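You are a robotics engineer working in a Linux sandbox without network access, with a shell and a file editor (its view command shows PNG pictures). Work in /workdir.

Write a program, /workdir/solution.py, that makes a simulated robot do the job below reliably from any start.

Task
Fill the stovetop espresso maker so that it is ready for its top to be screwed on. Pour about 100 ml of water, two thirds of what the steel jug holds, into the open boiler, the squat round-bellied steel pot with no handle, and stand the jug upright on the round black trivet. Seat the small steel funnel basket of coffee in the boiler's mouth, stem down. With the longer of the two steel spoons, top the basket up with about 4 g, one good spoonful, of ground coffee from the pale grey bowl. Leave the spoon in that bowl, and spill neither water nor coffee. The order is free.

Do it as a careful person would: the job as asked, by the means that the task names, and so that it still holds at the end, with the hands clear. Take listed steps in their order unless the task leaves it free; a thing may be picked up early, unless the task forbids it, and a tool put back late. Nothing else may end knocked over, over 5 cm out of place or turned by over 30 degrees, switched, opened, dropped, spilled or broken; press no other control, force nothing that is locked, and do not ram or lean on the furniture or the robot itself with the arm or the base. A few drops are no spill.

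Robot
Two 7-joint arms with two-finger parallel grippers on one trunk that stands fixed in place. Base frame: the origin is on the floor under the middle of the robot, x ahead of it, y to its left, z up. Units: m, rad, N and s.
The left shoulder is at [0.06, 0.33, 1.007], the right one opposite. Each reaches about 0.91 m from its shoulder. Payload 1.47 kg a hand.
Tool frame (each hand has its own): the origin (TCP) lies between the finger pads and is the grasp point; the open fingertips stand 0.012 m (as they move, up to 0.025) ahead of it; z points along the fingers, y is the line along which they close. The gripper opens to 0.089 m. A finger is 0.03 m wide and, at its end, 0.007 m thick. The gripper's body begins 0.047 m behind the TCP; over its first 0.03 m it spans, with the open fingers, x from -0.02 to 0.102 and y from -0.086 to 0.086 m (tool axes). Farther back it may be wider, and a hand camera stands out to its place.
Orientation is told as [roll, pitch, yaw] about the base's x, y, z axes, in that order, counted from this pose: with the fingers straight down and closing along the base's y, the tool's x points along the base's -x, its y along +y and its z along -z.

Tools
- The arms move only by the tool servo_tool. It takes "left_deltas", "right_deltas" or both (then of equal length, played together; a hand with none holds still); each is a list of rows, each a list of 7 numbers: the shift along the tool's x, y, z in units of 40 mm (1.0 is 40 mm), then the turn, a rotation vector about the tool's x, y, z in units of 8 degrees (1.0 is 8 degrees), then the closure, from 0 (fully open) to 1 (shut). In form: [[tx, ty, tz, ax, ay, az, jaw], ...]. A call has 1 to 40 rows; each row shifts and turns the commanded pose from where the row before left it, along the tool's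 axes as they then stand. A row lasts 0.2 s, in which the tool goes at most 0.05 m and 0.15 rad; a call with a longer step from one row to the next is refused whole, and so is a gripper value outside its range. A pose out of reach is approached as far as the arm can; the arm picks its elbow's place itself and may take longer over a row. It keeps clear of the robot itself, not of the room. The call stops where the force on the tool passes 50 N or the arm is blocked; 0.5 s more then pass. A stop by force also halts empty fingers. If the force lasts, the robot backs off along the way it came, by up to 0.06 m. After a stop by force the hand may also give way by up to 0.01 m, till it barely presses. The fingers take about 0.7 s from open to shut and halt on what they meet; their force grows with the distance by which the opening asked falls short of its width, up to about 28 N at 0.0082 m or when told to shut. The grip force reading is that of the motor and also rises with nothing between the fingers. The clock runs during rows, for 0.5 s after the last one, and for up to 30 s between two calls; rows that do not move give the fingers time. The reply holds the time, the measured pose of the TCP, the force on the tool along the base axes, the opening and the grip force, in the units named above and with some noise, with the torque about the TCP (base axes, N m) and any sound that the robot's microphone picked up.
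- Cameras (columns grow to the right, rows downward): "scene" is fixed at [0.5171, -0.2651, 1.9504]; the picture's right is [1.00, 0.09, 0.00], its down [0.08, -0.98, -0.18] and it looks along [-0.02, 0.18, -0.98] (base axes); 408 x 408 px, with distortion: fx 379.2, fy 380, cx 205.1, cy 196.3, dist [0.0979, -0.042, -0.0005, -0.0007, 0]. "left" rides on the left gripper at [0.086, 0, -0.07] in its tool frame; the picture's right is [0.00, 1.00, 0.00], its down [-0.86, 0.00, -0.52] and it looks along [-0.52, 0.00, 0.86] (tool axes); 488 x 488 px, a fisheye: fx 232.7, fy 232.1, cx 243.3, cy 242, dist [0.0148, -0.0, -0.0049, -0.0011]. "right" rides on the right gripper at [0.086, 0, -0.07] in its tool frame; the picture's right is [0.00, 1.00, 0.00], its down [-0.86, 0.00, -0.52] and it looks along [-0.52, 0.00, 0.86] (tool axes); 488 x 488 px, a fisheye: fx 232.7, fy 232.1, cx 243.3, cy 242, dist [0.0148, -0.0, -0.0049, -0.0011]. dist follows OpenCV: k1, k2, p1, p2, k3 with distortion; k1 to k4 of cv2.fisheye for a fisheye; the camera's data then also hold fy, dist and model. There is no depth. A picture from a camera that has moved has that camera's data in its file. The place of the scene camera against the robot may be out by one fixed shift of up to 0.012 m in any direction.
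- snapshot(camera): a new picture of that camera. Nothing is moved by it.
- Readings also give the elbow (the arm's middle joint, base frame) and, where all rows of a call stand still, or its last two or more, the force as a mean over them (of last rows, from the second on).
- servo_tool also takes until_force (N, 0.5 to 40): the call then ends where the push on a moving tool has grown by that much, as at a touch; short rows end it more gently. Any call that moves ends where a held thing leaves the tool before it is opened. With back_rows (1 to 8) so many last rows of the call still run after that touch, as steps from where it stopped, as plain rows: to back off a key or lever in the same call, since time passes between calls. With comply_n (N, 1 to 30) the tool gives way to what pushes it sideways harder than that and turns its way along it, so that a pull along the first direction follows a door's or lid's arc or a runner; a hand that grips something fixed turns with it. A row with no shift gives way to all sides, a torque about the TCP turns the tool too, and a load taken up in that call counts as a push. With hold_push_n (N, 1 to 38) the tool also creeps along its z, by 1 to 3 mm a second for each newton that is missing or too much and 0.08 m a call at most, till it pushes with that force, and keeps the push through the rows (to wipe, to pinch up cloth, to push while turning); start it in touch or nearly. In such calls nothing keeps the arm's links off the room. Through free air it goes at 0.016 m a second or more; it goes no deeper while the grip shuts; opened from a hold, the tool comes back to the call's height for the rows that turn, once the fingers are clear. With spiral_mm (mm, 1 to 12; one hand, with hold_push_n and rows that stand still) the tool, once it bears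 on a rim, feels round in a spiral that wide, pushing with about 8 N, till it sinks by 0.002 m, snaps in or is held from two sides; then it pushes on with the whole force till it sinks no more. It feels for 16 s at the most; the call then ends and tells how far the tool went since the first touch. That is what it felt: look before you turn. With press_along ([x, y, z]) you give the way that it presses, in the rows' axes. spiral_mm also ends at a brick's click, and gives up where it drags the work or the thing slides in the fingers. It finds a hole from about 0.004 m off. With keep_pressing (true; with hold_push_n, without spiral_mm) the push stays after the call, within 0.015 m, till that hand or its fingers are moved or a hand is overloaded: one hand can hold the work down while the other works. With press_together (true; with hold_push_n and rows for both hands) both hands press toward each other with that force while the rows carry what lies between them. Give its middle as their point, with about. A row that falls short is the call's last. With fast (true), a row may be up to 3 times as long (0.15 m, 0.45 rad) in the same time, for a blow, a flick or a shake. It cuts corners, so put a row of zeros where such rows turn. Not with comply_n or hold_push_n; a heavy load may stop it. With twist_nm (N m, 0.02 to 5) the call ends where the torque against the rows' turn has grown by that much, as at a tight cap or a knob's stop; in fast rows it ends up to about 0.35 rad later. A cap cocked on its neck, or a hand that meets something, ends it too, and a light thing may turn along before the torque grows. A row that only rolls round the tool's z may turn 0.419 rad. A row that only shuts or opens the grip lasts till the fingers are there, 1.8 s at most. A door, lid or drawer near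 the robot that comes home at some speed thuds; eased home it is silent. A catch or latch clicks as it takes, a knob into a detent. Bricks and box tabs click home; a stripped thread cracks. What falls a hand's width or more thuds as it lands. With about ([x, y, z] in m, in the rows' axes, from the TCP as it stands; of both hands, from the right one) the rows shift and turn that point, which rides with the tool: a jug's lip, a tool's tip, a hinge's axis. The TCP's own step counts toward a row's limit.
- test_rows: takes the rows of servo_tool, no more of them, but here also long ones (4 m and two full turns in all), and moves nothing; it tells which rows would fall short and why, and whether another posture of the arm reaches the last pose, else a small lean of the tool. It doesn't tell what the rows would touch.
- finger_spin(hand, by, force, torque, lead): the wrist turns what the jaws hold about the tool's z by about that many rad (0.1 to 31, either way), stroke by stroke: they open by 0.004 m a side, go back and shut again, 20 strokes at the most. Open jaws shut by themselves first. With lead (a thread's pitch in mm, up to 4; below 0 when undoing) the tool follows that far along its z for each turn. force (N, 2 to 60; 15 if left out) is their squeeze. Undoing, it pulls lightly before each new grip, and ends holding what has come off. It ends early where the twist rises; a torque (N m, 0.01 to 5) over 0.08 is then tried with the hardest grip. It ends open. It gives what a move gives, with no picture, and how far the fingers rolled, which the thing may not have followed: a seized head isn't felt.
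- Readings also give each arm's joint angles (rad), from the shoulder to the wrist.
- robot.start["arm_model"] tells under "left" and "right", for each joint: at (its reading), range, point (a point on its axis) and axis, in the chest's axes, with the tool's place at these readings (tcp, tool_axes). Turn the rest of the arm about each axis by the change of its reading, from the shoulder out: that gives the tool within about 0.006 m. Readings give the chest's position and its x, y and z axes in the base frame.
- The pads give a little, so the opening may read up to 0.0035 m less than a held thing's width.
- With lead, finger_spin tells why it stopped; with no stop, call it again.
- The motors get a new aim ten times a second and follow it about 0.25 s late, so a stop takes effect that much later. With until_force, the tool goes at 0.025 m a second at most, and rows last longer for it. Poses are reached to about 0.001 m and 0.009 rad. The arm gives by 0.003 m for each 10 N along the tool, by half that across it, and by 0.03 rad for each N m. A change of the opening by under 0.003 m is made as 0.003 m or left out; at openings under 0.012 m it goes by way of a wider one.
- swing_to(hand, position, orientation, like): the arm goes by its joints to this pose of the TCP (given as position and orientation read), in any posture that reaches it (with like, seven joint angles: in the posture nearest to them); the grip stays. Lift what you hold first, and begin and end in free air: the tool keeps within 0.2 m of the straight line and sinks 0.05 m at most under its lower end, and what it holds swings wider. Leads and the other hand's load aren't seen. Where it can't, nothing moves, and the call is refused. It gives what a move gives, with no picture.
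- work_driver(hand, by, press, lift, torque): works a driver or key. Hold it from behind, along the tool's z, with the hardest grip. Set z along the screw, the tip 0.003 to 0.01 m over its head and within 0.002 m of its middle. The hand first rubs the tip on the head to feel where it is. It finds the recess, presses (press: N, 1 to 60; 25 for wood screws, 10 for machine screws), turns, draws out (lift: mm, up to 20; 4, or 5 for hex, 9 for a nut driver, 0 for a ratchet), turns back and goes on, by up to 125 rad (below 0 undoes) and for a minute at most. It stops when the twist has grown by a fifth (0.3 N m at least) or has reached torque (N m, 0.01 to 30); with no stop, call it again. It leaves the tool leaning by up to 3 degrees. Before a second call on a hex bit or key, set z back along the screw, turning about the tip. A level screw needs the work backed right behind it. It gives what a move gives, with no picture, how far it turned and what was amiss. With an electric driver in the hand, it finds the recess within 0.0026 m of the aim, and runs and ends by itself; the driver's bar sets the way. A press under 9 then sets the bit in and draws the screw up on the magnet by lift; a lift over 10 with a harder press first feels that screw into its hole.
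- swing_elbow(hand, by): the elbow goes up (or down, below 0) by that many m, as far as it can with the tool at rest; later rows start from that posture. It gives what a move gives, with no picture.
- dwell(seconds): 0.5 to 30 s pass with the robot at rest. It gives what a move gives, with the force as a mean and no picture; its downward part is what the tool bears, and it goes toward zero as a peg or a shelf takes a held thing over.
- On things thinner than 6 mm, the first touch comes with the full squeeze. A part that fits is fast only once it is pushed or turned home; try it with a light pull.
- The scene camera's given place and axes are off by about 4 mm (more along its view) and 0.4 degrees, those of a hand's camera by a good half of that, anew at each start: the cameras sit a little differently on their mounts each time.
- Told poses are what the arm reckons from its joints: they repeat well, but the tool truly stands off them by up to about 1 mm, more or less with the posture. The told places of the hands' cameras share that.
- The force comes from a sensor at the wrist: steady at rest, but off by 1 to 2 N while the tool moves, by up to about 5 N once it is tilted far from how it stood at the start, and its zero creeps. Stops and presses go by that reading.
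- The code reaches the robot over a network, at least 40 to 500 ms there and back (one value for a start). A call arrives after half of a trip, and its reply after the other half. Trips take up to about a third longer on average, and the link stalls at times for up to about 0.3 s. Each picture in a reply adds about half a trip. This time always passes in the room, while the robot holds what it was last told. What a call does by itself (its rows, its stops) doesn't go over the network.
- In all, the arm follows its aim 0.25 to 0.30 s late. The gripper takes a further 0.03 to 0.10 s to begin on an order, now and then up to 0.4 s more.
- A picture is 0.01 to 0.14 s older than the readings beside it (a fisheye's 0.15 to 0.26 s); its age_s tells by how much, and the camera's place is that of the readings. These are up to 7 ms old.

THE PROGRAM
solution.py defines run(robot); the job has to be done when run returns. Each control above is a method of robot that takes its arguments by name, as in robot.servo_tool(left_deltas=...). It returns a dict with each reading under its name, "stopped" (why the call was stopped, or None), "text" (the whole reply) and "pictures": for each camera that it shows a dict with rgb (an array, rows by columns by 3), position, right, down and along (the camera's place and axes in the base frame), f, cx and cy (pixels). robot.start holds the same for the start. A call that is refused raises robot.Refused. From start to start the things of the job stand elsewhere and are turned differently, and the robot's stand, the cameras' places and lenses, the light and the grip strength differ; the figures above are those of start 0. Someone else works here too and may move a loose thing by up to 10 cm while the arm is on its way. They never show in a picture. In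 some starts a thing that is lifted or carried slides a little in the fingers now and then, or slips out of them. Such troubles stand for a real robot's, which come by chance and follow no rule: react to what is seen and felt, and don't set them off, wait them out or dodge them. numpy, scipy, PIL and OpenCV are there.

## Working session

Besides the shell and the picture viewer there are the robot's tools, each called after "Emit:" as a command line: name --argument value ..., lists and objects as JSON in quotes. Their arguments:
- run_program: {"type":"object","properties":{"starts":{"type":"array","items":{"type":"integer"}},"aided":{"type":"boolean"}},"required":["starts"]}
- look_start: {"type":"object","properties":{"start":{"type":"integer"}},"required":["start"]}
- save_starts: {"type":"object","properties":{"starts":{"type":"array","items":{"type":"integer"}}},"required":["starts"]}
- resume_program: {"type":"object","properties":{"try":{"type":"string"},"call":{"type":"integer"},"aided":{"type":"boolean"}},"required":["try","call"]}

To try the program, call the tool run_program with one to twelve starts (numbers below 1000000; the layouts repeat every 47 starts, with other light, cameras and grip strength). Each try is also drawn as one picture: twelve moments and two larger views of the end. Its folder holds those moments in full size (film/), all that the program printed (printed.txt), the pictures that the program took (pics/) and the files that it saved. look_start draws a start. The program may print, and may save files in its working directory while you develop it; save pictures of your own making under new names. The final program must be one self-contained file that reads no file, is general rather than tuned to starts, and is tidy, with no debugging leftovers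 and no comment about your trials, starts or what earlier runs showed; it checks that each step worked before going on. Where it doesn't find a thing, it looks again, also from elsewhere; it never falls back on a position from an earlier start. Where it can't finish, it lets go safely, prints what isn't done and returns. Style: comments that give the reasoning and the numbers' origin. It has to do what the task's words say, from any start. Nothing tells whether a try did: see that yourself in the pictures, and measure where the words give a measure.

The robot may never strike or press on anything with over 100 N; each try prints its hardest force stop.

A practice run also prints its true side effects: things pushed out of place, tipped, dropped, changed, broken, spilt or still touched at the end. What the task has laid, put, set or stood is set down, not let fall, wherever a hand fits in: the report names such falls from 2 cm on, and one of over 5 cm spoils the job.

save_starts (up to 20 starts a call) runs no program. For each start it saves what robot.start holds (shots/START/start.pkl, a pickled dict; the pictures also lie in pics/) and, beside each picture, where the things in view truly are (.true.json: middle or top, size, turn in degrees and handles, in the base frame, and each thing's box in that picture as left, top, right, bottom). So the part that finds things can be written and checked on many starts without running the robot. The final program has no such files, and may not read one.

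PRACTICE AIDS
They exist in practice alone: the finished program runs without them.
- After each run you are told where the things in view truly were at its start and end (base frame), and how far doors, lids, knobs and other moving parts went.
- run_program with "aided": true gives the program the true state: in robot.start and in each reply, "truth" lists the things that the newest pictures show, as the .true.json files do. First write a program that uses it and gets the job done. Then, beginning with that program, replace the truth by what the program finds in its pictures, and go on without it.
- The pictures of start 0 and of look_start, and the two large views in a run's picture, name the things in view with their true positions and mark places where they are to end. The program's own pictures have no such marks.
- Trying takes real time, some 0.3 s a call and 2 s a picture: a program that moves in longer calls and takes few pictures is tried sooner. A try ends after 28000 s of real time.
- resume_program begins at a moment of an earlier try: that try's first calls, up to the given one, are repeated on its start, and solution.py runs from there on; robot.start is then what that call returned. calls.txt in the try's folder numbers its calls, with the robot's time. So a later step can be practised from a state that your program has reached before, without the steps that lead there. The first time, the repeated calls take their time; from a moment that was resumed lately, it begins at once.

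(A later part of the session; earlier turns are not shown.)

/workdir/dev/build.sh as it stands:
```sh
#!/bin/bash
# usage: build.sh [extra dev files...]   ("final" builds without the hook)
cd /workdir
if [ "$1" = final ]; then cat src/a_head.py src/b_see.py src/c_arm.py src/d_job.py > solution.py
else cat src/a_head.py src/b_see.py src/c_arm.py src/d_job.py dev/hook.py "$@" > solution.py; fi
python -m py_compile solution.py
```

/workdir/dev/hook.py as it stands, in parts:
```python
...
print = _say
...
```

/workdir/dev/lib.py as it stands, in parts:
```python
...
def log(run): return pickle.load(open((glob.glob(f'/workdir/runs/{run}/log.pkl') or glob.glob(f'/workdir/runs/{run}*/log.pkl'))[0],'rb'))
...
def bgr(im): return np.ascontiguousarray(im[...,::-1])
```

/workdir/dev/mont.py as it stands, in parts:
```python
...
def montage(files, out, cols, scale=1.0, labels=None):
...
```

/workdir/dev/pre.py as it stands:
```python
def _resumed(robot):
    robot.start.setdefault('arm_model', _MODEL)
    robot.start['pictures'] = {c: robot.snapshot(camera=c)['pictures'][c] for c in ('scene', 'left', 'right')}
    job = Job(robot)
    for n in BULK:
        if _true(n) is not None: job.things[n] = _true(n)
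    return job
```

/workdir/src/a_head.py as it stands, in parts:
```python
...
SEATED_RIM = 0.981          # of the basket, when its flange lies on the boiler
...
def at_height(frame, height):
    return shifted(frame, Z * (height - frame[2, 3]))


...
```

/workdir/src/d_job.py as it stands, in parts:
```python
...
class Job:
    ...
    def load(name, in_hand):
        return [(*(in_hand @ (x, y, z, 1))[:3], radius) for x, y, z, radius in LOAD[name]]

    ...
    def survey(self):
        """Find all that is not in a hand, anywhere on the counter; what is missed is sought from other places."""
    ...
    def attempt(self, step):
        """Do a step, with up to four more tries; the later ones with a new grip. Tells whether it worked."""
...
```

```bash
cd /workdir; sed -n 481,950p src/d_job.py
```

```text
            raise Setback('the fingers did not pass round the jug')
        jug = self.things['jug']
        plan = arm.choose('turn the jug', turns(arm.read('joint angles'), np.linalg.solve(arm.now, jug), hooks(jug)))
        self.take(arm, 'jug')
        try:
            self.carry([shifted(plan.route[0], 0.004 * Z)], speed=0.04)
            self.carry([shifted(step, 0.004 * Z) for step in plan.route[1:]], speed=0.06)
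        finally:
            self.set_down(shifted(arm.now, -lift))
            self.release(jug[2, 3])
            arm.go([shifted(arm.now, 0.07 * Z)], speed=0.08)

    def lift_jug(self):
        arm = self.right
        if self.held == 'jug':
            return
        self.park(self.left)
        self.rise(arm)
        # A cost over 1.3 means that a whole margin is used up; with the handle well placed it is about 0.6.
        if least_cost(self.hook_plans([self.things['jug']])) > 1.3:
            self.turn_jug()
        before, grip = self.approach(arm, 'jug', lambda jug: self.hook_plans([jug]))
        arm.go([before], speed=0.05)
        if not arm.slide(grip):
            arm.slide(before)
            raise Setback('the fingers did not pass round the jug')
        self.take(arm, 'jug')
        self.carry([shifted(arm.now, 0.02 * Z)], speed=0.05)

    def weigh(self, frame):
        """The upward force at a pose. Each move leaves the sensor off by some 0.1 N, so take several."""
        forces = []
        for _ in range(6):
            self.carry([shifted(frame, 0.008 * Z), frame], speed=0.05)
            forces.append(self.holder.lift_force())
        return np.mean(forces)

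    @property
    def poured(self):
        """Millilitres in the boiler. The tilt tells it to 3 ml if the jug was filled as stated. The
        weight tells it in any case, but only to 15 ml, and overrules the tilt beyond that."""
        return np.clip(JUG_ML - self.kept, self.weighed - 15, self.weighed + 15)

    def tilt_jug(self, bearing, tilt):
        """Pour till the jug, as seen in the fingers, has stood at `tilt` degrees for long enough to run out."""
        along, up, start = POURING.steps[-2]

        def steps(*tilts):
            return self.poses(POURING._replace(steps=[(along, up, -tilt) for tilt in tilts]), bearing)

        self.carry(steps(-start), speed=0.08, spin=0.2)
        reached = -start
        try:
            for goal in (tilt - 3, tilt):
                self.carry(steps(*np.linspace(reached, max(goal, reached), 3)[1:]), spin=0.07)
                self.holder.lift_force(1.5)
                self.inspect()
                reached = tilt_of(self.holder.now @ self.in_hand) / DEG
                self.kept = min(self.kept, np.interp(reached, TILTS, KEPT_ML))
            self.holder.lift_force(1.5)
            print('tilt', round(tilt, 1), 'reached', round(reached, 1))
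        finally:
            self.carry(steps(-start), spin=0.3)

    def pour(self):
        self.lift_jug()
        # Upright, the jug hides the boiler from the hand's camera.
        bearing = self.deliver('pour', POURING, step=2)
        ready = self.poses(POURING, bearing)[3]
        before, weighed = self.weigh(ready), self.weighed
        # Water cannot be taken back, so the first pour stops well short and is weighed.
        for wanted in (0.7 * WATER_ML, WATER_ML, WATER_ML, WATER_ML):
            if self.poured > wanted - 10:
                continue
            if not self.stayed('boiler', self.inspect()):
                raise Setback('the boiler has been moved')
            self.tilt_jug(bearing, np.interp(wanted - self.poured - self.kept, -KEPT_ML, TILTS))
            back = self.poses(POURING, bearing)[3]
            self.weighed = weighed + (self.weigh(pose(back[:3, 3], ready[:3, :3])) - before) / NEWTON_PER_ML
            print('kept', round(self.kept), 'weighed', round(self.weighed), 'poured', round(self.poured))
        self.carry(self.poses(POURING, bearing)[2::-1], speed=0.08, spin=0.4)
        if self.poured < WATER_ML - 20:
            raise Setback(f'only {self.poured:.0f} ml are in the boiler')

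    def unhook(self, height):
        """Let go of the standing jug and draw the finger out through the middle of its handle."""
        arm = self.holder
        self.release(height)
        level = at_height(arm.now, min(arm.now[2, 3], height + JUG_GRIP_HEIGHT - RIM['jug'] + 0.008))
        if not (arm.slide(level) and arm.slide(shifted(level, -0.07 * level[:3, 2]))):
            raise Setback('the finger is caught in the handle')

    def stand_jug(self):
        arm = self.right
        self.lift_jug()
        bearing = self.deliver('stand the jug', STANDING)
        self.carry(self.poses(STANDING, bearing)[1:3], speed=0.1, spin=0.3)
        self.inspect()
        near, down = self.poses(STANDING, bearing)[2:]
        self.carry([blend(near, down, 0.3)], speed=0.05, spin=0.3)
        self.set_down(down)
        self.unhook(RIM['trivet'] + JUG_HEIGHT)
        self.rise(arm)
        self.stayed('jug', self.view(arm))
        if apart(self.things['jug'], at_height(self.things['trivet'], self.things['jug'][2, 3]))[0] > 0.04:
            raise Setback('the jug is not in the middle of the trivet')

    # ---- basket

    def basket_plans(self, arm, basket):
        """Ways to take the basket from any side that lead on to the boiler."""
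        options = []
        for bearing in range(0, 360, 15):
            grip = pose(basket[:3, 3], turn(Z, bearing * DEG)) @ BASKET_GRIP
            before = shifted(grip, -0.06 * grip[:3, 2])
            options.append(Option(0, [at_height(before, SAFE_HEIGHT), before, grip]))
        return with_sequel(self.plans(arm, options, swing=True, touching=['basket']),
                                lambda plan: self.deliveries(arm, 'basket', np.linalg.inv(BASKET_GRIP), LODGING, plan.angles[-1]))

    def lift_basket(self):
        if self.held == 'basket':
            return
        self.park(self.right)
        self.park(self.left)
        arm = min((self.left, self.right), key=lambda arm: least_cost(self.basket_plans(arm, self.things['basket'])))
        before, grip = self.approach(arm, 'basket', lambda basket: self.basket_plans(arm, basket))
        arm.go([before, grip], speed=0.04)
        # It stands on its stem and tips easily, so the fingers close in small steps.
        for jaw in (0.2, 0.26, 0.3, 0.34, 0.38):
            arm.grip(jaw)
        self.things['basket'] = grip @ np.linalg.inv(BASKET_GRIP)
        self.take(arm, 'basket')

    def lodge_basket(self):
        """Lower the basket into the boiler's mouth till the fingers are on the rim, and let it sink off them."""
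        self.lift_basket()
        arm = self.holder
        bearing = self.deliver('bring the basket', LODGING)
        self.carry(self.poses(LODGING, bearing)[1:2], speed=0.08)
        self.inspect()
        over, near = self.poses(LODGING, bearing)[1:]
        self.carry([over, near], speed=0.04)
        if not arm.feel(shifted(near, -0.028 * Z), 2):
            self.carry([over], speed=0.04)
            raise Setback('the boiler is not under the basket')
        arm.grip(0.28)
        self.release(SEATED_RIM, 0.1)
        del self.things['basket']
        self.lodged = True
        arm.go([shifted(arm.now, 0.005 * Z), shifted(arm.now, 0.02 * Z - 0.05 * arm.now[:3, 2])], speed=0.05)

    def cocked(self, bearing, tilt):
        """The frame of a basket that has caught in the boiler's mouth, with its flange on the rim at a bearing."""
        middle = at_height(self.things['boiler'], SEATED_RIM)[:3, 3]
        # Its cup leans on the rim there, which brings it off the middle.
        return pose(middle + np.sin(tilt) * (FLANGE_RADIUS * Z + 0.013 * heading(bearing)), turn(Z, bearing) @ turn(Y, tilt))

    def see_basket(self):
        """How the basket lies in the boiler. One view of a ring leaves its tilt in doubt, so there are two."""
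        middle = self.things['boiler'][:3, 3]
        routes = [[pose(middle + along * heading(bearing) + up * Z, hand(bearing, 25 * DEG)) for along, up in ((-0.03, 0.14), (-0.14, 0.07))]
                  for bearing in np.arange(0, 360, 30) * DEG]
        arm, plan = self.either_arm('look at the basket', lambda arm: self.plans(arm, [Option(0, route) for route in routes], swing=True))
        views = [self.view(arm)]
        arm.go(plan.route[1:])
        views.append(self.view(arm))
        fits = []
        for tilt in (0, 12, 22):
            frames = np.array([self.cocked(bearing * DEG, tilt * DEG) for bearing in range(0, 360, 15)])
            guess = frames[agreement(views, 'basket', frames, 0.003).argmax()]
            fits.append(fit(views, 'basket', guess, (0.003, 0.003, 0.002, 3 * DEG, 3 * DEG, 0)))
        frame, score = max(fits, key=lambda pair: pair[1])
        print('basket', round(score, 2), round(tilt_of(frame) / DEG, 1), frame[:3, 3])
        if score < SURE or not has_its_colours(views, 'basket', frame):
            raise Setback('the basket is not to be seen in the boiler')
        return frame

    def straighten(self, basket):
        """Take a cocked basket from above, stand it upright with its stem in the boiler, and lower it home."""
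        low, tilt = bearing_of(basket[:, 2]), tilt_of(basket)
        basket = pose(basket[:3, 3], turn(Z, low) @ turn(Y, tilt))
        seat = pose((*(basket[:3, 3] - 0.013 * np.sin(tilt) * heading(low))[:2], SEATED_RIM), turn(Z, low))
        # Raised by 0.036, the cup is over the rim and can swing upright.
        steps = [basket, at_height(basket, SEATED_RIM + 0.036), shifted(seat, 0.036 * Z), seat]
        options = []
        # The fingers close along the axis of the tilt. Best, the hand leans as the basket does.
        for lean in tilt - np.array([0, 12, 24, 36]) * DEG:
            # They stay 0.002 over the rim, of which they cover 0.01 to either side.
            depth = min(0.009, basket[2, 3] - RIM['boiler'] - 0.002 - 0.01 * abs(np.sin(lean)))
            for facing in (0, np.pi):
                grip = pose((0, 0, 0), turn(Y, lean - tilt)) @ pose((FLANGE_TIPS - depth) * Z, hand(facing))
                options.append(Option(tilt - lean, [shifted(basket @ grip, 0.04 * Z)] + [step @ grip for step in steps]))
        arm, plan = self.either_arm('straighten the basket', lambda arm: self.plans(
            arm, [option._replace(route=[self.overhead(arm, option.route[0]), *option.route]) for option in options],
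            swing=True, touching=['boiler']))
        above, grip, raised, upright, home = plan.route[1:]
        arm.go([above], speed=0.1)
        arm.go([grip], speed=0.04)
        for jaw in (0.18, 0.22, 0.26, 1.0):
            arm.grip(jaw)
        print('regrip', arm.gap)
        try:
            # Any wider, and the fingers would have the boiler's neck.
            if HELD_GAP['basket'][0] < arm.gap < HELD_GAP['basket'][1]:
                arm.go([blend(grip, raised, 0.6), upright], speed=0.03, spin=0.3)
                arm.go([blend(upright, home, 0.1)])
                arm.feel(home, 2)
                print('home', round(arm.now[2, 3] - home[2, 3], 4))
        finally:
            arm.grip(0.12)

    def seat_basket(self):
        if not self.lodged:
            self.lodge_basket()
        for _ in range(4):
            basket = self.see_basket()
            if tilt_of(basket) < 4 * DEG and basket[2, 3] < SEATED_RIM + 0.004:
                self.things['boiler'] = pose((*basket[:2, 3], SEATED_RIM))
                return
            self.straighten(basket)
        raise Setback('the basket does not lie flat in the boiler')

    # ---- coffee

    @staticmethod
    def spoon_grip(facing, lean):
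        """The hand's pose in the frame of a spoon that lies flat."""
        axes = hand(facing * DEG, lean * DEG)
        # The fingertips' lowest corner goes down to the hob beside the neck.
        corner = np.array([-0.015 * np.clip(lean / 15, -1, 1), 0, 0.025])
        back = SPOON_GRIP_BACK + 0.01 * (facing != 0 or lean < 20)
        return pose((-back, 0, HOB - RIM['spoon']) - axes @ corner, axes)

    def spoon_plans(self, arm, spoons, grips):
        """Ways down to the spoon, for each of its frames and each (cost, grip). Their notes number both."""
        options = []
        for i, spoon in enumerate(spoons):
            for j, (cost, grip) in enumerate(grips):
                # On its face, the spoon has its neck on the hob and is taken further back.
                down = at_height(spoon, RIM['spoon']) @ shifted(grip, -0.018 * X * upturned(spoon))
                options.append(Option(cost, [self.overhead(arm, down), self.overhead(arm, down, down[2, 3] + 0.04), down], (i, j)))
        return self.plans(arm, options, swing=True, gap=(1 - SPOON_JAW) * OPEN_GAP, touching=['spoon'])

    def lift_spoon(self, arm, grips, skew=0):
        """Pinch the spoon's neck. With the hand set askew by some degrees, the pads turn the spoon into line."""
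        wide = SPOON_JAW - abs(skew) / 175
        above, down = self.approach(arm, 'spoon', lambda spoon: self.spoon_plans(arm, [skewed(spoon, skew)], grips), wide)
        arm.go([above, shifted(down, 0.018 * Z)], speed=0.08)
        arm.feel(shifted(down, -0.006 * Z), 3)
        arm.go([shifted(arm.now, 0.0007 * Z)])
        # A first pinch centres the spoon, which may roll as it is pushed; let go, it lies flat again.
        for jaw in (*np.arange(wide, 0.8, 0.06)[1:], 0.89, 0.84):
            arm.grip(jaw)
        self.things['spoon'] = skewed(self.things['spoon'], skew)
        self.take(arm, 'spoon')
        self.carry([self.overhead(arm, arm.now, arm.now[2, 3] + 0.03)], speed=0.08)

    def scooping_grips(self):
        """The grips with which the left arm can scoop from the bowl and go on to the basket, each with its cost."""
        arm, grips = self.left, []
        for lean in (25, 35, 45, 55, 62):
            grip = self.spoon_grip(0, lean)
            in_hand = np.linalg.inv(grip)
            strokes = [self.poses(SCOOPING, arm.away(self.things['bowl'][:3, 3]) + bearing * DEG, in_hand)
                       for bearing in range(-60, 61, 30)]
            options = [Option(abs(lean - 35) / 100, [self.overhead(arm, stroke[0]), *stroke]) for stroke in strokes]
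            plans = with_sequel(self.plans(arm, options, swing=True, gap=0.007, touching=['bowl', 'spoon']),
                                     lambda plan: self.deliveries(arm, 'spoon', in_hand, TIPPING, plan.angles[-1]), 3)
            if plans:
                grips.append((least_cost(plans), grip))
        return grips

    def free_places(self, height):
        """Frames in which the spoon would lie clear of everything else."""
        places = []
        for x in (0.52, 0.60, 0.68):
            for y in (-0.14, -0.04, 0.06, 0.2, 0.34):
                for bearing in self.left.away(np.array([x, y])) + np.array([-50, 0, 50, 115, 180, -115]) * DEG:
                    place = pose((x, y, height) + SPOON_GRIP_BACK * heading(bearing), turn(Z, bearing))
                    if np.min(self.distances(np.array(self.load('spoon', place)), ['spoon'])) > 0.035:
                        places.append(place)
        return places

    def move_spoon(self, wanted):
        """Lay the spoon where one of the wanted grips can take it, or at least nearer to the left arm."""
        places = self.free_places(self.things['spoon'][2, 3])
        worth = [3 + 10 * np.linalg.norm(place[:2, 3] - self.left.shoulder[:2]) for place in places]
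        for plan in self.spoon_plans(self.left, places, wanted):
            worth[plan.note[0]] = min(worth[plan.note[0]], plan.cost)
        grips = [(abs(lean) / 100, self.spoon_grip(facing, lean)) for facing in (0, 180) for lean in (-20, 0, 20, 35, 50, 62)]
        skews, choices = (0, -18, 18, -35, 35), []
        for arm in (self.left, self.right):
            picks = self.spoon_plans(arm, [skewed(self.things['spoon'], skew) for skew in skews], grips)
            # The best way for each grip; a skew makes it less sure.
            best = {}
            for pick in ranked(pick._replace(cost=pick.cost + abs(skews[pick.note[0]]) / 20) for pick in picks):
                best.setdefault(pick.note[1], pick)
            for index, pick in list(best.items())[:3]:
                grip = (pick.cost, grips[index][1])
                choices += [put._replace(cost=put.cost + worth[put.note[0]], note=(arm, places[put.note[0]], grip, skews[pick.note[0]]))
                            for put in self.spoon_plans(arm, places, [grip])]
        if not choices:
            raise Setback('neither arm has a way to move the spoon')
        arm, place, grip, skew = ranked(choices)[0].note
        print('skew', skew)
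        self.lift_spoon(arm, [grip], skew)
        self.rise(arm)
        plan = arm.swing('lay the spoon down', self.spoon_plans(arm, [place], [grip]))
        self.carry(plan.route[1:2])
        self.carry([shifted(plan.route[2], 0.015 * Z)], speed=0.08)
        arm.feel(shifted(plan.route[2], -0.006 * Z), 2)
        self.release(place[2, 3], SPOON_JAW)
        arm.go(plan.route[1:2], speed=0.08)

    def roll_spoon_over(self):
        """Stand an upturned spoon's head on its edge, two thirds of the way over, and let it sink on to its back.

        The hand cannot go all the way round with it, as it would end under the hob.
        """
        arm, options = self.holder, []
        self.rise(arm)
        for place in self.free_places(HOB + 0.025):
            for dip, roll in ((35, 120), (35, -120), (45, 120), (45, -120)):
                down = place @ pose((0, 0, 0), turn(Y, dip * DEG) @ turn(X, roll * DEG)) @ np.linalg.inv(self.in_hand)
                away = shifted(down, -0.09 * heading(bearing_of(down[:, 2])))
                options.append(Option(dip / 100, [self.overhead(arm, down), shifted(down, 0.03 * Z), down, away]))
        plan = arm.swing('turn the spoon over', self.plans(arm, options, swing=True, gap=0.03))
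        self.carry(plan.route[1:2], speed=0.1)
        self.carry(plan.route[2:3], speed=0.04)
        self.lost = self.held
        self.release(RIM['spoon'], 0.66)
        arm.go(plan.route[3:], speed=0.04)
        self.survey()

    def take_spoon(self):
        """Get the spoon into the left hand, hollow side up and in a grip that can scoop."""
        for _ in range(8):
            if self.held and self.fit_to_scoop:
                return
            if self.held:
                self.put_back()
            self.park(self.right)
            self.rise(self.left)
            spoon = self.things['spoon']
            # The nearer the hand lies along the handle, the less it swings as it rolls the spoon.
            wanted = [(0, self.spoon_grip(0, 62))] if upturned(spoon) else self.scooping_grips()
            self.fit_to_scoop = False
            if not self.spoon_plans(self.left, [spoon], wanted):
                self.park(self.left)
                self.move_spoon(wanted)
            elif upturned(spoon):
                self.lift_spoon(self.left, wanted)
                self.roll_spoon_over()
            else:
                self.lift_spoon(self.left, wanted)
                # Pinched anywhere but at its neck, it would not agree this well.
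                self.inspect(enough=0.9 * SURE)
                self.fit_to_scoop = True
        raise Setback('the spoon cannot be brought within reach')

    def heaped(self):
        """Whether there is coffee on the spoon."""
        front = self.holder.now @ self.in_hand @ pose(0.013 * X)
        share = is_coffee(self.view(self.holder).sample(sheet(front, 0.009, 0.001)).astype(float)).mean()
        print('heap', round(share, 2))
        return share > HEAPED

    def scoop(self):
        stroke = self.poses(SCOOPING, self.deliver('scoop', SCOOPING, sequel=TIPPING))
        self.carry(stroke[1:2], speed=0.1)
        self.carry(stroke[2:], speed=0.03, spin=0.25)
        if not self.heaped():
            raise Setback('the spoon came up empty')

    def tip_in(self):
        path = self.poses(TIPPING, self.deliver('empty the spoon', TIPPING))
        self.carry(path[1:3], speed=0.06)
        self.tipped = True
        self.carry(path[3:], speed=0.03, spin=0.2)
        self.carry([path[1], path[0]], speed=0.08)
        if self.heaped():
            raise Setback('the coffee has stayed on the spoon')

    def top_up(self):
        self.take_spoon()
        if not self.heaped() and not self.tipped:
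            self.scoop()
        self.tip_in()

    def leave_spoon(self):
        arm = self.left
        self.take_spoon()
        self.carry(self.poses(LEAVING, self.deliver('leave the spoon', LEAVING))[1:], speed=0.04)
        laid = arm.now @ self.in_hand
        self.release(RIM['spoon'], 0.8)
        del self.things['spoon']
        arm.go([self.overhead(arm, arm.now, arm.now[2, 3] + 0.05)], speed=0.05)
        arm.grip(0.0)
        score = fit([self.view(arm)], 'spoon', laid, (0.005, 0.005, 0.003, 8 * DEG, 4 * DEG, 5 * DEG))[1]
        print('left', round(score, 2))
        if score < 0.75 * SURE:
            self.lost = 'spoon'
            raise Setback('the spoon is not to be seen in the bowl')

    # ---- setbacks

    def put_back(self):
        """Return what is held to where it stood."""
        arm, name = self.holder, self.held
        down, up = self.origin @ np.linalg.inv(self.in_hand), self.overhead(arm, arm.now)
        options = [Option(0, [up, *way, shifted(down, 0.025 * Z)]) for way in ways(up, self.overhead(arm, down))]
        plans = self.plans(arm, options, gap=arm.gap, load=self.load(name, self.in_hand), touching=[name])
        self.carry(arm.choose(f'put the {name} back', plans).route, speed=0.1, spin=0.4)
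        self.set_down(down)
        self.release(self.origin[2, 3])
        self.withdraw(arm)

    def withdraw(self, arm):
        """Take an empty hand up. A finger that may be in the jug's handle is first drawn out along itself."""
        if 'jug' in self.things and apart(arm.now, shifted(self.things['jug'], -0.04 * Z))[0] < 0.05:
            arm.slide(shifted(arm.now, -0.07 * arm.now[:3, 2]))
        self.rise(arm)

    def recover(self, regrip):
        """Get back to a known state: empty hands open and up, and all things found anew."""
        if self.held and not self.holds():
            self.lost = self.held
            self.release(self.origin[2, 3])
        if self.held and regrip:
            self.put_back()
        for arm in (self.left, self.right):
            if arm is not self.holder:
                self.withdraw(arm)
        self.survey()

    def attempt(self, step):
        """Do a step, with up to four more tries; the later ones with a new grip. Tells whether it worked."""
        for count in range(5):
            self.variety = 0.2 * count
            try:
                if count:
                    self.recover(regrip=count > 2)
                step()
                return True
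            except (Setback, self.robot.Refused) as setback:
                print(f'Setback: {setback}.')
        return False

    def finish(self):
        """Leave both hands empty and clear."""
        if self.held and self.holds():
            self.put_back()
        elif self.held:
            self.release(self.origin[2, 3])
        for arm in (self.left, self.right):
            self.withdraw(arm)
            self.park(arm)


def run(robot):
    job = Job(robot)
    # The water has to go in before the basket, and a basket is best filled where it cannot tip.
    steps = [('find the things', job.survey), ('pour the water', job.pour), ('stand the jug on the trivet', job.stand_jug),
             ('seat the basket', job.seat_basket), ('top up the coffee', job.top_up), ('leave the spoon in the bowl', job.leave_spoon)]
    while steps and job.attempt(steps[0][1]):
        del steps[0]
    job.attempt(job.finish)
    print('Not done: ' + '; '.join(task for task, _ in steps) + '.' if steps else 'The espresso maker is ready for its top.')
```

```bash
cd /workdir; cat dev/model.sh; cat dev/pre.py; ls dev; cat dev/r18.py; ls runs | tail -15; sed -n 190,215p runs/063_start37/calls.txt | cut -c1-200; cat runs/063_start37/out.txt | sed -n 30,80p | cut -c1-170
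```

```text
#!/bin/bash
# writes dev/model.py with the arm model of a start (resumed runs may lack it)
python - "$1" <<'P'
import pickle,sys
s=pickle.load(open(f'/workdir/shots/{int(sys.argv[1])%47}/start.pkl','rb'))
open('/workdir/dev/model.py','w').write('\n_MODEL = '+repr(s['arm_model'])+'\n')
P

def _resumed(robot):
    robot.start.setdefault('arm_model', _MODEL)
    robot.start['pictures'] = {c: robot.snapshot(camera=c)['pictures'][c] for c in ('scene', 'left', 'right')}
    job = Job(robot)
    for n in BULK:
        if _true(n) is not None: job.things[n] = _true(n)
    return job
b_see_v6.py
b_see_v7.py
base.py
brief.sh
build.sh
c_arm_v6.py
cal.py
cam.py
d_job_v1.py
d_job_v2.py
d_job_v3.py
d_job_v4.py
d_job_v5.py
d_job_v6.py
data.py
e1.py
e10.py
e2.py
e3.py
e4.py
e5.py
e6.py
e7.py
e8.py
e9.py
f1.py
fake.py
fakehook.py
hook.py
k1.py
kin.py
lib.py
mk19.py
model.py
model.sh
mont.py
p1.py
p2.py
pre.py
r1.py
r10.py
r11.py
r12.py
r13.py
r14.py
r15.py
r16.py
r17.py
r18.py
r19.py
r2.py
r3.py
r4.py
r5.py
r6.py
r7.py
r8.py
r9.py
rel.py
sum.sh
tab.py
v1.py
v2.py
v3.py
v4.py
def _run(robot):
    job=Job(robot); job.survey(); job.attempt(job.take_spoon); job.scoop(); job.inspect()
    job.deliver('empty the spoon', TIPPING); job.heaped()
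060_start30
061_start30
062_start30
063_start18
063_start19
063_start29
063_start31
063_start32
063_start33
063_start34
063_start35
063_start36
063_start37
063_start38
063_start39
190 390.8 s test_rows
191 391.3 s snapshot
192 393.8 s servo_tool
193 394.4 s snapshot
194 397.1 s servo_tool
195 402.6 s swing_to
196 403.1 s test_rows
197 403.6 s snapshot
198 406.7 s servo_tool
199 407.2 s snapshot
200 410.3 s servo_tool
201 410.9 s snapshot
202 414.8 s servo_tool
203 416.7 s servo_tool
204 419.1 s swing_to
205 419.6 s test_rows
206 420.2 s snapshot
207 423.8 s swing_to
208 424.3 s test_rows
209 424.9 s snapshot
210 427.5 s swing_to
211 428.1 s test_rows
212 428.5 s snapshot
213 431.2 s swing_to
214 431.8 s test_rows
215 433.9 s swing_to
  inspect 95 _run_module_as_main/pour/inspect jug (0.51) change 0.9mm 0.3d gap 0.0846 err [ 2.   1.2 -3.3] tilt 51.6/51
  find 95 _run_module_as_main/pour/inspect boiler err 2.5,-2.3 moved 0.7 [0.52, 0.44, 0.21]
  inspect 99 pour/tilt_jug/inspect jug (0.51) change 1.4mm 0.7d gap 0.0846 err [ 3.1  0.9 -2.7] tilt 76.6/76
  inspect 102 pour/tilt_jug/inspect jug (0.49) change 0.5mm 0.7d gap 0.0846 err [ 2.2  1.7 -1.8] tilt 79.8/79
tilt 79.9 reached 79.8
kept 51 weighed 97 poured 99
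[117 t=250] pour (832s real)
[117 t=250] lift_jug (0s real)
  inspect 118 stand_jug/deliver/inspect jug (0.48) change 1.1mm 3.0d gap 0.0846 err [-1.1  0.7 -1.6] tilt 2.2/1
   plan stand the jug: cost 0.38 q [ 0.7  0.6  0.3  1.4  1.7  0.9 -2.2] -> [-0.1  0.6 -0.3  1.7  1.6  1.8 -2.4]
  inspect 122 stand_jug/deliver/inspect jug (0.52) change 1.4mm 1.9d gap 0.0846 err [ 0.7  1.9 -2.2] tilt 1.6/1
  find 123 _run_module_as_main/stand_jug/deliver trivet err 4.2,8.1 moved 8.8 [0.74, 0.66, 0.23]
  inspect 125 _run_module_as_main/stand_jug/inspect jug (0.54) change 0.8mm 0.8d gap 0.0846 err [ 0.8  1.3 -2.3] tilt 0.3/0
press 2.82 0.0005
  find 136 _run_module_as_main/stand_jug jug err 1.5,-0.7 -0.9d moved 1.8 [0.57, 0.49, 0.26]
[136 t=290] stand_jug (71s real)
   plan take the basket: cost 0.90 q [ 0.3  0.  -0.1  2.   1.3  1.6 -2. ] -> [ 0.4  0.3  0.   2.1  1.5  1.4 -2.4]
  find 141 lodge_basket/lift_basket/approach basket err 1.5,-0.6 moved 2.3 [0.78, 0.7]
  find 143 lodge_basket/lift_basket/approach basket err 1.7,-0.8 moved 0.3 [0.77, 0.69]
  find 145 lodge_basket/lift_basket/approach basket err 1.4,-0.9 moved 0.3 [0.76, 0.68]
  inspect 153 lodge_basket/deliver/inspect basket (0.70) change 0.2mm 0.0d gap 0.0597 err [-0.2  1.  -1.5] tilt 0.0/0
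   plan bring the basket: cost 0.10 q [ 0.2  0.3  0.2  2.1  1.4  1.3 -2.4] -> [ 0.7  0.9  0.3  1.1  1.3  0.9 -1.9]
  inspect 157 lodge_basket/deliver/inspect basket (0.71) change 0.7mm 0.2d gap 0.0597 err [-1.   0.6 -1.2] tilt 0.1/0
  find 157 lodge_basket/deliver/inspect boiler err 1.5,-3.0 moved 1.2 [0.65, 0.57, 0.25]
  inspect 159 seat_basket/lodge_basket/inspect basket (0.71) change 0.4mm 0.1d gap 0.0597 err [-0.2  0.6 -1.2] tilt 0.1/0
[164 t=344] lodge_basket (102s real)
   plan look at the basket: cost 0.11 q [ 0.1 -0.5  0.1  2.2 -0.4  1.3  1.3] -> [ 0.2 -0.6  0.3  2.4 -0.3  1.3  1.6]
basket 0.66 25.0 [0.439  0.3774 0.9939]
   plan straighten the basket: cost 0.11 q [-0.3 -0.2 -0.1  1.9  0.4  1.7  1.2] -> [-0.3 -0.3  0.2  2.3  0.1  1.2  1.5]
regrip 0.0671
home 0.0065
[186 t=385] straighten (50s real)
   plan look at the basket: cost 0.06 q [ 0.2 -0.3  0.1  1.9 -0.4  1.6  1.8] -> [ 0.3 -0.2  0.2  2.  -0.4  1.5  2.1]
basket 0.7 0.4 [0.4401 0.3723 0.9792]
[193 t=394] seat_basket (198s real)
   plan take the spoon: cost 1.66 q [-0.   0.5  0.6  1.3  0.2  0.8 -0.8] -> [ 0.2  1.1  0.5  0.8  0.1  0.7 -0.9]
  find 197 take_spoon/lift_spoon/approach spoon err -1.8,-2.5 0.4d moved 3.2 [0.54, 0.46, 0.27]
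  find 199 take_spoon/lift_spoon/approach spoon err -1.6,-3.0 0.1d moved 0.6 [0.58, 0.5, 0.26]
  find 201 take_spoon/lift_spoon/approach spoon err -1.6,-1.4 -0.5d moved 73.3 [0.5, 0.28, 0.27]
Setback: the left arm has no way to take the spoon.
  find 223 recover/survey/tour bowl err -0.8,-1.6 [0.71, 0.63, 0.2]
  find 223 recover/survey/tour trivet err -0.7,1.1 [0.6, 0.09]
  find 223 recover/survey/tour jug err 0.4,0.2 -0.2d [0.54, 0.46, 0.19]
  find 223 recover/survey/tour boiler err -1.0,-2.8 [0.6, 0.52]
  find 223 recover/survey/tour spoon err -0.3,0.1 0.8d [0.55, 0.47, 0.29]
[223 t=442] survey (79s real)
[223 t=442] recover (79s real)
   plan take the spoon: cost 4.05 q [ 0.7  0.7 -0.5  1.1  0.9  0.6 -1.3] -> [ 0.5  1.2 -0.3  0.8  1.   0.4 -1.4]
  find 228 move_spoon/lift_spoon/approach spoon err -0.6,-1.3 0.4d moved 1.4 [0.61, 0.54, 0.29]
  find 230 move_spoon/lift_spoon/approach spoon err -0.6,-1.5 0.1d moved 0.2 [0.58, 0.51, 0.26]
  find 232 move_spoon/lift_spoon/approach spoon err -1.1,-1.0 -0.1d moved 0.7 [0.62, 0.54, 0.36]
```

```bash
cd /workdir; cat > dev/r20.py <<'E'
def _run(robot):
    job=_resumed(robot); job.lodged=True; job.things.pop('basket',None); job.things['boiler']=at_height(job.things['boiler'],SEATED_RIM)
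    job.survey()
    print(job.attempt(job.top_up), job.attempt(job.leave_spoon), job.attempt(job.finish))
E
dev/model.sh 37; dev/build.sh dev/model.py dev/pre.py dev/r20.py; cat runs/063_start37/printed.txt | head
```

```text
(no output)
```

Emit:
resume_program --try "063_start37" --call 201 --aided true

```text
start 37: the program ran to its end; ended at 1635 s after 556 calls; force stops 0; side effects: coffee spoon was dropped, not set down; picture: runs/064_start37/film.png
truly, at the start (base frame, m): steel milk jug middle [0.497, -0.087, 0.965], turned -11.0 degrees; espresso maker boiler middle [0.44, 0.374, 0.944], turned -90.0 degrees; trivet top [0.632, -0.275, 0.928], turned 10.0 degrees; coffee funnel basket middle [0.409, 0.081, 0.941], turned -54.0 degrees; moka pot top [0.44, 0.374, 0.914], turned -90.0 degrees; spoon middle [0.804, -0.046, 0.921], turned -62.0 degrees; cereal bowl middle [0.721, 0.178, 0.942], turned -24.0 degrees; trivet middle [0.632, -0.275, 0.919], turned 10.0 degrees
truly, at the end (base frame, m): steel milk jug middle [0.612, -0.267, 0.983], turned 166.0 degrees; espresso maker boiler middle [0.44, 0.374, 0.944], turned -90.0 degrees; trivet top [0.632, -0.275, 0.928], turned 10.0 degrees; coffee funnel basket middle [0.44, 0.374, 0.948], turned -54.0 degrees; moka pot top [0.44, 0.374, 0.914], turned -90.0 degrees; spoon middle [0.398, 0.415, 0.969], turned -41.0 degrees; cereal bowl middle [0.721, 0.178, 0.942], turned -24.0 degrees
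truly, parts that move: oven mode dial turns from 0 (shut) to 270 (open) degrees: 0 at the start, 0 to 0 on the way, 0 at the end; espresso maker lid turns from 0 (shut) to 108 (open) degrees: -0 at the start, -0 to -0 on the way, -0 at the end; cloth cupboard drawer slides from 0 (shut) to 475 (open) mm: 0 at the start, 0 to 0 on the way, 0 at the end; rear right ring knob turns from 0 (shut) to 285 (open) degrees: 0 at the start, 0 to 0 on the way, 0 at the end; front right ring knob turns from 0 (shut) to 285 (open) degrees: 0 at the start, 0 to 0 on the way, 0 at the end; swing-top jar clasp turns from 0 (shut) to 75 (open) degrees: 33 at the start, 33 to 33 on the way, 33 at the end
```

```bash
cd /workdir; cat runs/064_start37/out.txt | cut -c1-170 | grep -v 'survey/tour' | head -120
```

```text
[24 t=442] survey (68s real)
skew 18
   plan take the spoon: cost 3.64 q [ 0.6  0.8 -0.4  1.   1.   0.5 -0.9] -> [ 0.5  1.1 -0.1  0.8  1.3  0.3 -1.3]
  find 29 move_spoon/lift_spoon/approach spoon err 0.4,-2.1 0.6d moved 2.7 [0.6, 0.52, 0.31]
  find 31 move_spoon/lift_spoon/approach spoon err -0.2,-1.7 0.4d moved 0.7 [0.63, 0.56, 0.28]
  find 33 move_spoon/lift_spoon/approach spoon err -0.3,-1.6 0.0d moved 0.2 [0.61, 0.54, 0.31]
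[43 t=486] lift_spoon (71s real)
   plan lay the spoon down: cost 2.79 q [ 0.4  0.   0.   1.9  1.2  1.1 -1.7] -> [ 0.4  0.3  0.   2.1  1.5  1.  -2.2]
[51 t=503] move_spoon (107s real)
   plan take the spoon: cost 0.53 q [ 0.4  0.1  0.1  1.7  0.8  1.1 -1.4] -> [ 0.4  0.2  0.1  2.   1.   0.8 -1.8]
  find 56 take_spoon/lift_spoon/approach spoon err -3.3,-0.3 -0.8d moved 12.5 [0.45, 0.32, 0.31]
   plan take the spoon: cost 0.52 q [ 0.4  0.1  0.1  1.7  0.8  1.2 -1.5] -> [ 0.4  0.2  0.1  2.   1.   0.8 -1.8]
  find 59 take_spoon/lift_spoon/approach spoon err -3.3,-0.6 -1.2d moved 0.3 [0.51, 0.43, 0.31]
  find 61 take_spoon/lift_spoon/approach spoon err -3.5,0.0 -0.5d moved 0.7 [0.54, 0.45, 0.29]
  find 63 take_spoon/lift_spoon/approach spoon err -3.1,1.6 -0.3d moved 1.7 [0.49, 0.41, 0.25]
[71 t=538] lift_spoon (82s real)
  inspect 72 top_up/take_spoon/inspect spoon (0.42) change 0.0mm 0.0d gap 0.007 err [ 0.5  1.9 -2.7] tilt 0.1/17
heap 0.0
  inspect 74 scoop/deliver/inspect spoon (0.43) change 0.0mm 0.0d gap 0.007 err [ 0.5  1.9 -2.7] tilt 0.1/17
   plan scoop: cost 0.54 q [ 0.3  0.2  0.1  2.   1.   0.9 -1.8] -> [-0.   0.3 -0.   1.7  0.9  0.9 -1.6]
  inspect 78 scoop/deliver/inspect spoon (0.36) change 0.0mm 0.0d gap 0.007 err [ 0.1  2.4 -2.9] tilt 0.2/20
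  find 78 scoop/deliver/inspect bowl err -1.0,-2.5 moved 2.3 [0.63, 0.55, 0.16]
heap 1.0
[81 t=559] scoop (71s real)
  inspect 82 tip_in/deliver/inspect spoon (0.34) change 0.0mm 0.0d gap 0.007 err [ 0.8  3.  -2.4] tilt 0.3/24
   plan empty the spoon: cost 0.20 q [-0.   0.3 -0.   1.7  0.9  0.9 -1.6] -> [-0.4  0.4  0.1  1.3  0.2  2.3 -0.5]
  inspect 86 tip_in/deliver/inspect spoon (0.40) change 0.0mm 0.0d gap 0.007 err [ 0.3  0.9 -2.2] tilt 0.2/23
  find 86 tip_in/deliver/inspect boiler err -0.6,-0.2 moved 2.9 [0.77, 0.69, 0.32]
heap 0.74
Setback: the coffee has stayed on the spoon.
[101 t=607] survey (64s real)
[101 t=607] recover (64s real)
heap 0.73
  inspect 105 tip_in/deliver/inspect spoon (0.39) change 0.0mm 0.0d gap 0.007 err [ 0.2  2.1 -1.7] tilt 0.3/28
   plan empty the spoon: cost 0.18 q [-0.7  0.1 -0.3  1.8  0.6  1.8 -2.3] -> [-0.7  0.3  0.3  1.5  0.3  2.1 -0.3]
  inspect 109 tip_in/deliver/inspect spoon (0.41) change 0.0mm 0.0d gap 0.007 err [ 0.5  1.9 -0.8] tilt 0.3/29
  find 109 tip_in/deliver/inspect boiler err -2.0,-0.0 moved 0.9 [0.77, 0.69]
heap 0.72
Setback: the coffee has stayed on the spoon.
[124 t=657] survey (57s real)
[124 t=657] recover (57s real)
heap 0.75
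  inspect 128 tip_in/deliver/inspect spoon (0.40) change 0.0mm 0.0d gap 0.0066 err [-0.   2.1 -2.1] tilt 0.4/31
   plan empty the spoon: cost 0.29 q [-0.9 -0.2 -0.2  2.2  0.6  1.6 -2.2] -> [-0.9  0.3  0.6  1.5  0.3  2.1 -0.2]
  inspect 132 tip_in/deliver/inspect spoon (0.40) change 0.0mm 0.0d gap 0.0066 err [ 0.2  2.2 -1. ] tilt 0.2/32
  find 132 tip_in/deliver/inspect boiler err -2.0,0.2 moved 0.4 [0.78, 0.7]
Setback: the spoon is not in the fingers (opening 0.002).
[201 t=818] survey (385s real)
[201 t=818] recover (403s real)
   plan take the spoon: cost 1.86 q [-0.7 -0.3 -0.2  2.2  0.9  1.7 -2. ] -> [-0.7 -0.1 -0.2  2.5  1.   1.4 -2.4]
  find 206 take_spoon/lift_spoon/approach spoon err 117.5,28.7 142.1d moved 131.7 [0.34, 0.31, 0.31]
Setback: the spoon is not to be seen where it was.
[270 t=978] survey (404s real)
[270 t=978] recover (404s real)
   plan take the spoon: cost 1.78 q [-0.6 -0.4 -0.2  2.2  0.8  1.7 -1.9] -> [-0.6 -0.2 -0.2  2.5  0.9  1.3 -2.3]
  find 275 take_spoon/lift_spoon/approach spoon err 117.4,127.0 142.7d moved 177.2 [0.4, 0.34, 0.34]
Setback: the spoon is not to be seen where it was.
   plan take the spoon: cost 1.29 q [-0.6 -0.4 -0.2  2.2  0.8  1.7 -1.9] -> [-0.6 -0.2 -0.2  2.5  0.9  1.3 -2.3]
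  find 278 take_spoon/lift_spoon/approach spoon err 113.8,132.3 144.1d moved 178.3 [0.41, 0.38, 0.34]
Setback: the spoon is not to be seen where it was.
[342 t=1132] survey (369s real)
[342 t=1132] recover (369s real)
   plan take the spoon: cost 1.64 q [-0.7 -0.3 -0.2  2.2  0.9  1.7 -2. ] -> [-0.7 -0.1 -0.2  2.5  1.   1.4 -2.4]
  find 347 take_spoon/lift_spoon/approach spoon err 117.2,30.3 142.5d moved 131.6 [0.33, 0.33, 0.31]
Setback: the spoon is not to be seen where it was.
[411 t=1287] survey (320s real)
[411 t=1287] recover (320s real)
   plan take the spoon: cost 1.97 q [ 0.  -0.5 -0.8  2.2  0.7  1.5 -1.8] -> [ 0.1 -0.1 -1.   2.5  0.9  1.4 -2.4]
  find 416 take_spoon/lift_spoon/approach spoon err 117.7,-43.0 142.0d moved 138.8 [0.35, 0.32, 0.29]
Setback: the spoon is not to be seen where it was.
[480 t=1446] survey (370s real)
[480 t=1446] recover (370s real)
   plan take the spoon: cost 1.97 q [ 0.  -0.5 -0.8  2.2  0.7  1.5 -1.8] -> [ 0.1 -0.1 -1.   2.5  0.9  1.4 -2.4]
  find 485 take_spoon/lift_spoon/approach spoon err 117.6,30.0 142.5d moved 132.0 [0.33, 0.33, 0.31]
Setback: the spoon is not to be seen where it was.
[549 t=1600] survey (366s real)
[549 t=1600] recover (366s real)
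   plan take the spoon: cost 2.07 q [-0.6 -0.4 -0.2  2.1  0.7  1.6 -1.8] -> [-0.6 -0.2 -0.1  2.5  0.8  1.2 -2.2]
  find 554 take_spoon/lift_spoon/approach spoon err 117.4,-38.3 -61.0d moved 136.9 [0.33, 0.32, 0.28]
Setback: the spoon is not to be seen where it was.
False False True
```

View /workdir/runs/064_start37/film.png

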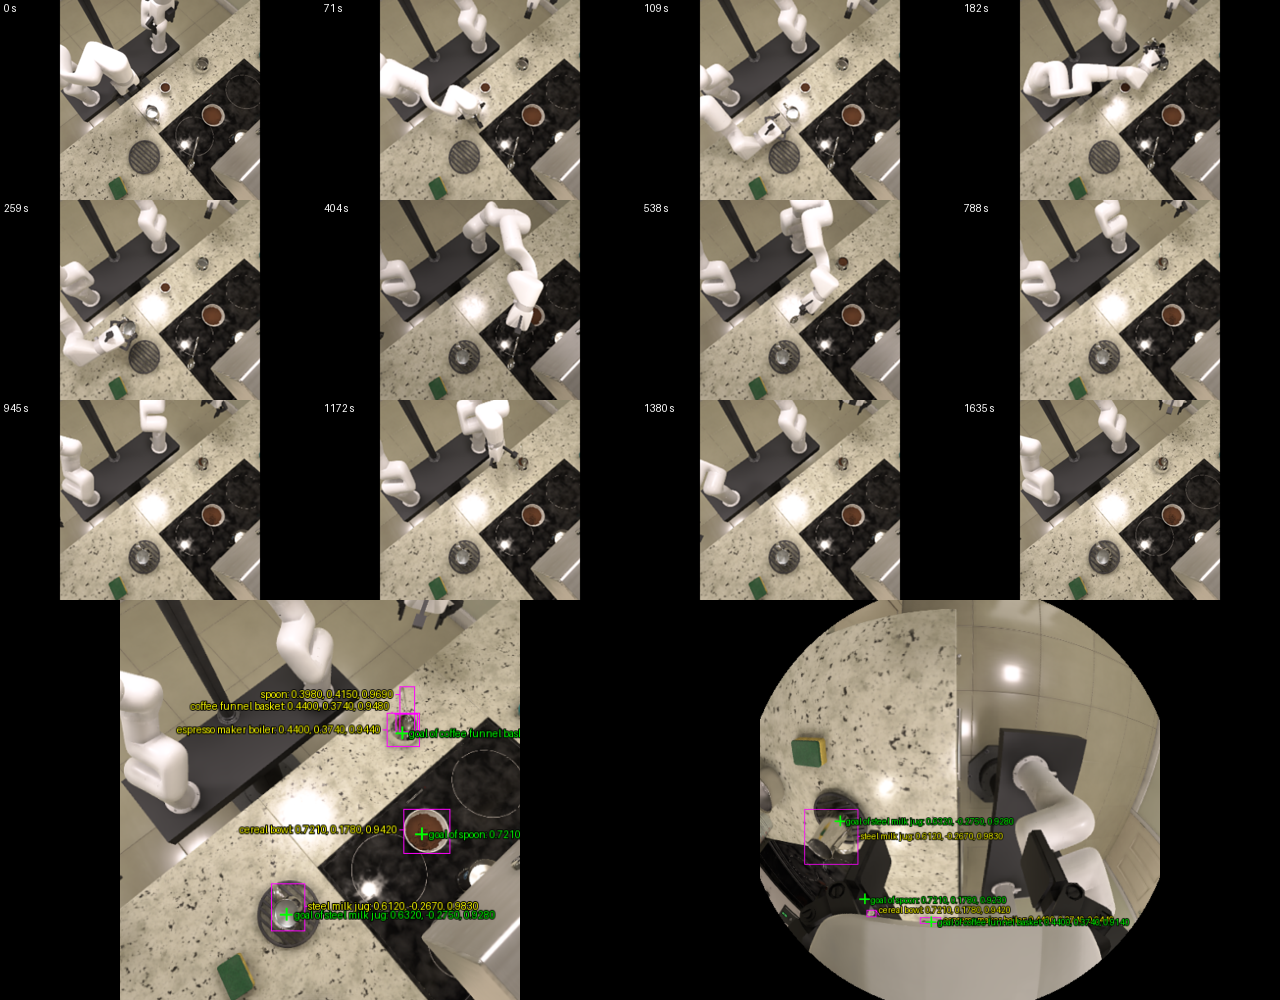

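```bash
cd /workdir; cat dev/lib.py | head -60; cat dev/mont.py; python - <<'E'
import pickle
L=pickle.load(open('runs/064_start37/log.pkl','rb'))
for i,e in enumerate(L):
    if e['tag']=='start': continue
    if e['n']<140 and 'survey' not in e['tag']:
        t=e['truth'].get('spoon'); print(i,e['n'],e['tag'],e['cam'],'spoon' in e['fresh'],{k:t[k] for k in t if k in('centre','yaw','tilt')} if t else None, e['reply']['left_finger_gap'])
E
```

```text
import sys,pickle,glob,json,numpy as np,cv2
sys.path.insert(0,'/workdir/dev')
from mont import montage
import fake
G=fake.load(); globals().update({k:v for k,v in G.items() if not k.startswith('__') and k!='print'})
def log(run): return pickle.load(open((glob.glob(f'/workdir/runs/{run}/log.pkl') or glob.glob(f'/workdir/runs/{run}*/log.pkl'))[0],'rb'))
def true(e,name):
    G['_TRUTH'].clear(); G['_TRUTH'].update(e['truth']); return G['_true'](name)
def bgr(im): return np.ascontiguousarray(im[...,::-1])
import sys, cv2, numpy as np
def montage(files, out, cols, scale=1.0, labels=None):
    ims=[]
    for i,f in enumerate(files):
        im=cv2.imread(f) if isinstance(f,str) else f.copy()
        if im is None: continue
        im=cv2.resize(im,None,fx=scale,fy=scale,interpolation=cv2.INTER_CUBIC)
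        if labels: cv2.putText(im,str(labels[i]),(4,18),0,0.6,(0,255,255),2)
        ims.append(im)
    h=max(i.shape[0] for i in ims); w=max(i.shape[1] for i in ims)
    rows=(len(ims)+cols-1)//cols
    M=np.zeros((rows*h,cols*w,3),np.uint8)
    for k,im in enumerate(ims):
        M[k//cols*h:k//cols*h+im.shape[0],k%cols*w:k%cols*w+im.shape[1]]=im
    cv2.imwrite(out,M)
1 1 _run_module_as_main/_resumed scene True {'centre': [0.869, -0.025, 0.921], 'yaw': -58.0, 'tilt': 14} 0.0269
2 2 _run_module_as_main/_resumed left True {'centre': [0.869, -0.025, 0.921], 'yaw': -58.0, 'tilt': 14} 0.0269
3 3 _run_module_as_main/_resumed right True {'centre': [0.869, -0.025, 0.921], 'yaw': -58.0, 'tilt': 14} 0.0269
10 29 move_spoon/lift_spoon/approach left True {'centre': [0.869, -0.025, 0.921], 'yaw': -58.0, 'tilt': 14} 0.0885
11 31 move_spoon/lift_spoon/approach left True {'centre': [0.869, -0.025, 0.921], 'yaw': -58.0, 'tilt': 14} 0.0885
12 33 move_spoon/lift_spoon/approach left True {'centre': [0.869, -0.025, 0.921], 'yaw': -58.0, 'tilt': 14} 0.0359
13 56 take_spoon/lift_spoon/approach left True {'centre': [0.516, -0.034, 0.919], 'yaw': -93.0, 'tilt': 17} 0.0889
14 59 take_spoon/lift_spoon/approach left True {'centre': [0.516, -0.034, 0.919], 'yaw': -93.0, 'tilt': 17} 0.0889
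15 61 take_spoon/lift_spoon/approach left True {'centre': [0.516, -0.034, 0.919], 'yaw': -93.0, 'tilt': 17} 0.0889
16 63 take_spoon/lift_spoon/approach left True {'centre': [0.516, -0.034, 0.919], 'yaw': -93.0, 'tilt': 17} 0.0265
17 72 top_up/take_spoon/inspect left True {'centre': [0.515, -0.034, 0.949], 'yaw': -91.0, 'tilt': 17} 0.007
18 73 _run_module_as_main/top_up/heaped left True {'centre': [0.515, -0.034, 0.949], 'yaw': -91.0, 'tilt': 17} 0.007
19 74 scoop/deliver/inspect left True {'centre': [0.515, -0.034, 0.949], 'yaw': -91.0, 'tilt': 17} 0.007
20 78 scoop/deliver/inspect left True {'centre': [0.691, 0.234, 1.011], 'yaw': -57.0, 'tilt': 20} 0.007
21 81 top_up/scoop/heaped left True {'centre': [0.693, 0.228, 1.003], 'yaw': -56.0, 'tilt': 24} 0.007
22 82 tip_in/deliver/inspect left True {'centre': [0.693, 0.228, 1.002], 'yaw': -56.0, 'tilt': 24} 0.007
23 86 tip_in/deliver/inspect left True {'centre': [0.392, 0.559, 1.014], 'yaw': -71.0, 'tilt': 23} 0.007
24 91 top_up/tip_in/heaped left True {'centre': [0.39, 0.56, 1.014], 'yaw': -70.0, 'tilt': 26} 0.007
29 102 _run_module_as_main/top_up/heaped left True {'centre': [0.39, 0.56, 1.014], 'yaw': -70.0, 'tilt': 27} 0.007
30 105 tip_in/deliver/inspect left True {'centre': [0.391, 0.56, 1.014], 'yaw': -70.0, 'tilt': 28} 0.007
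31 109 tip_in/deliver/inspect left True {'centre': [0.344, 0.542, 1.015], 'yaw': -55.0, 'tilt': 29} 0.007
32 114 top_up/tip_in/heaped left True {'centre': [0.343, 0.543, 1.016], 'yaw': -55.0, 'tilt': 30} 0.0066
37 125 _run_module_as_main/top_up/heaped left True {'centre': [0.343, 0.543, 1.016], 'yaw': -55.0, 'tilt': 31} 0.0066
38 128 tip_in/deliver/inspect left True {'centre': [0.343, 0.543, 1.016], 'yaw': -55.0, 'tilt': 31} 0.0066
39 132 tip_in/deliver/inspect left True {'centre': [0.343, 0.541, 1.015], 'yaw': -54.0, 'tilt': 32} 0.0066
```

```bash
cd /workdir; python - <<'E'
import sys; sys.path.insert(0,'dev')
from lib import *
L=log('064_start37')
ims=[];lab=[]
for i in (15,16,17,20,21,23,24,32,39):
    im=bgr(L[i]['pic']['rgb'])[100:400,100:400]; ims.append(im); lab.append(L[i]['n'])
montage(ims,'tmp/m.png',3,1.4,lab)
E
```

```text
(no output)
```

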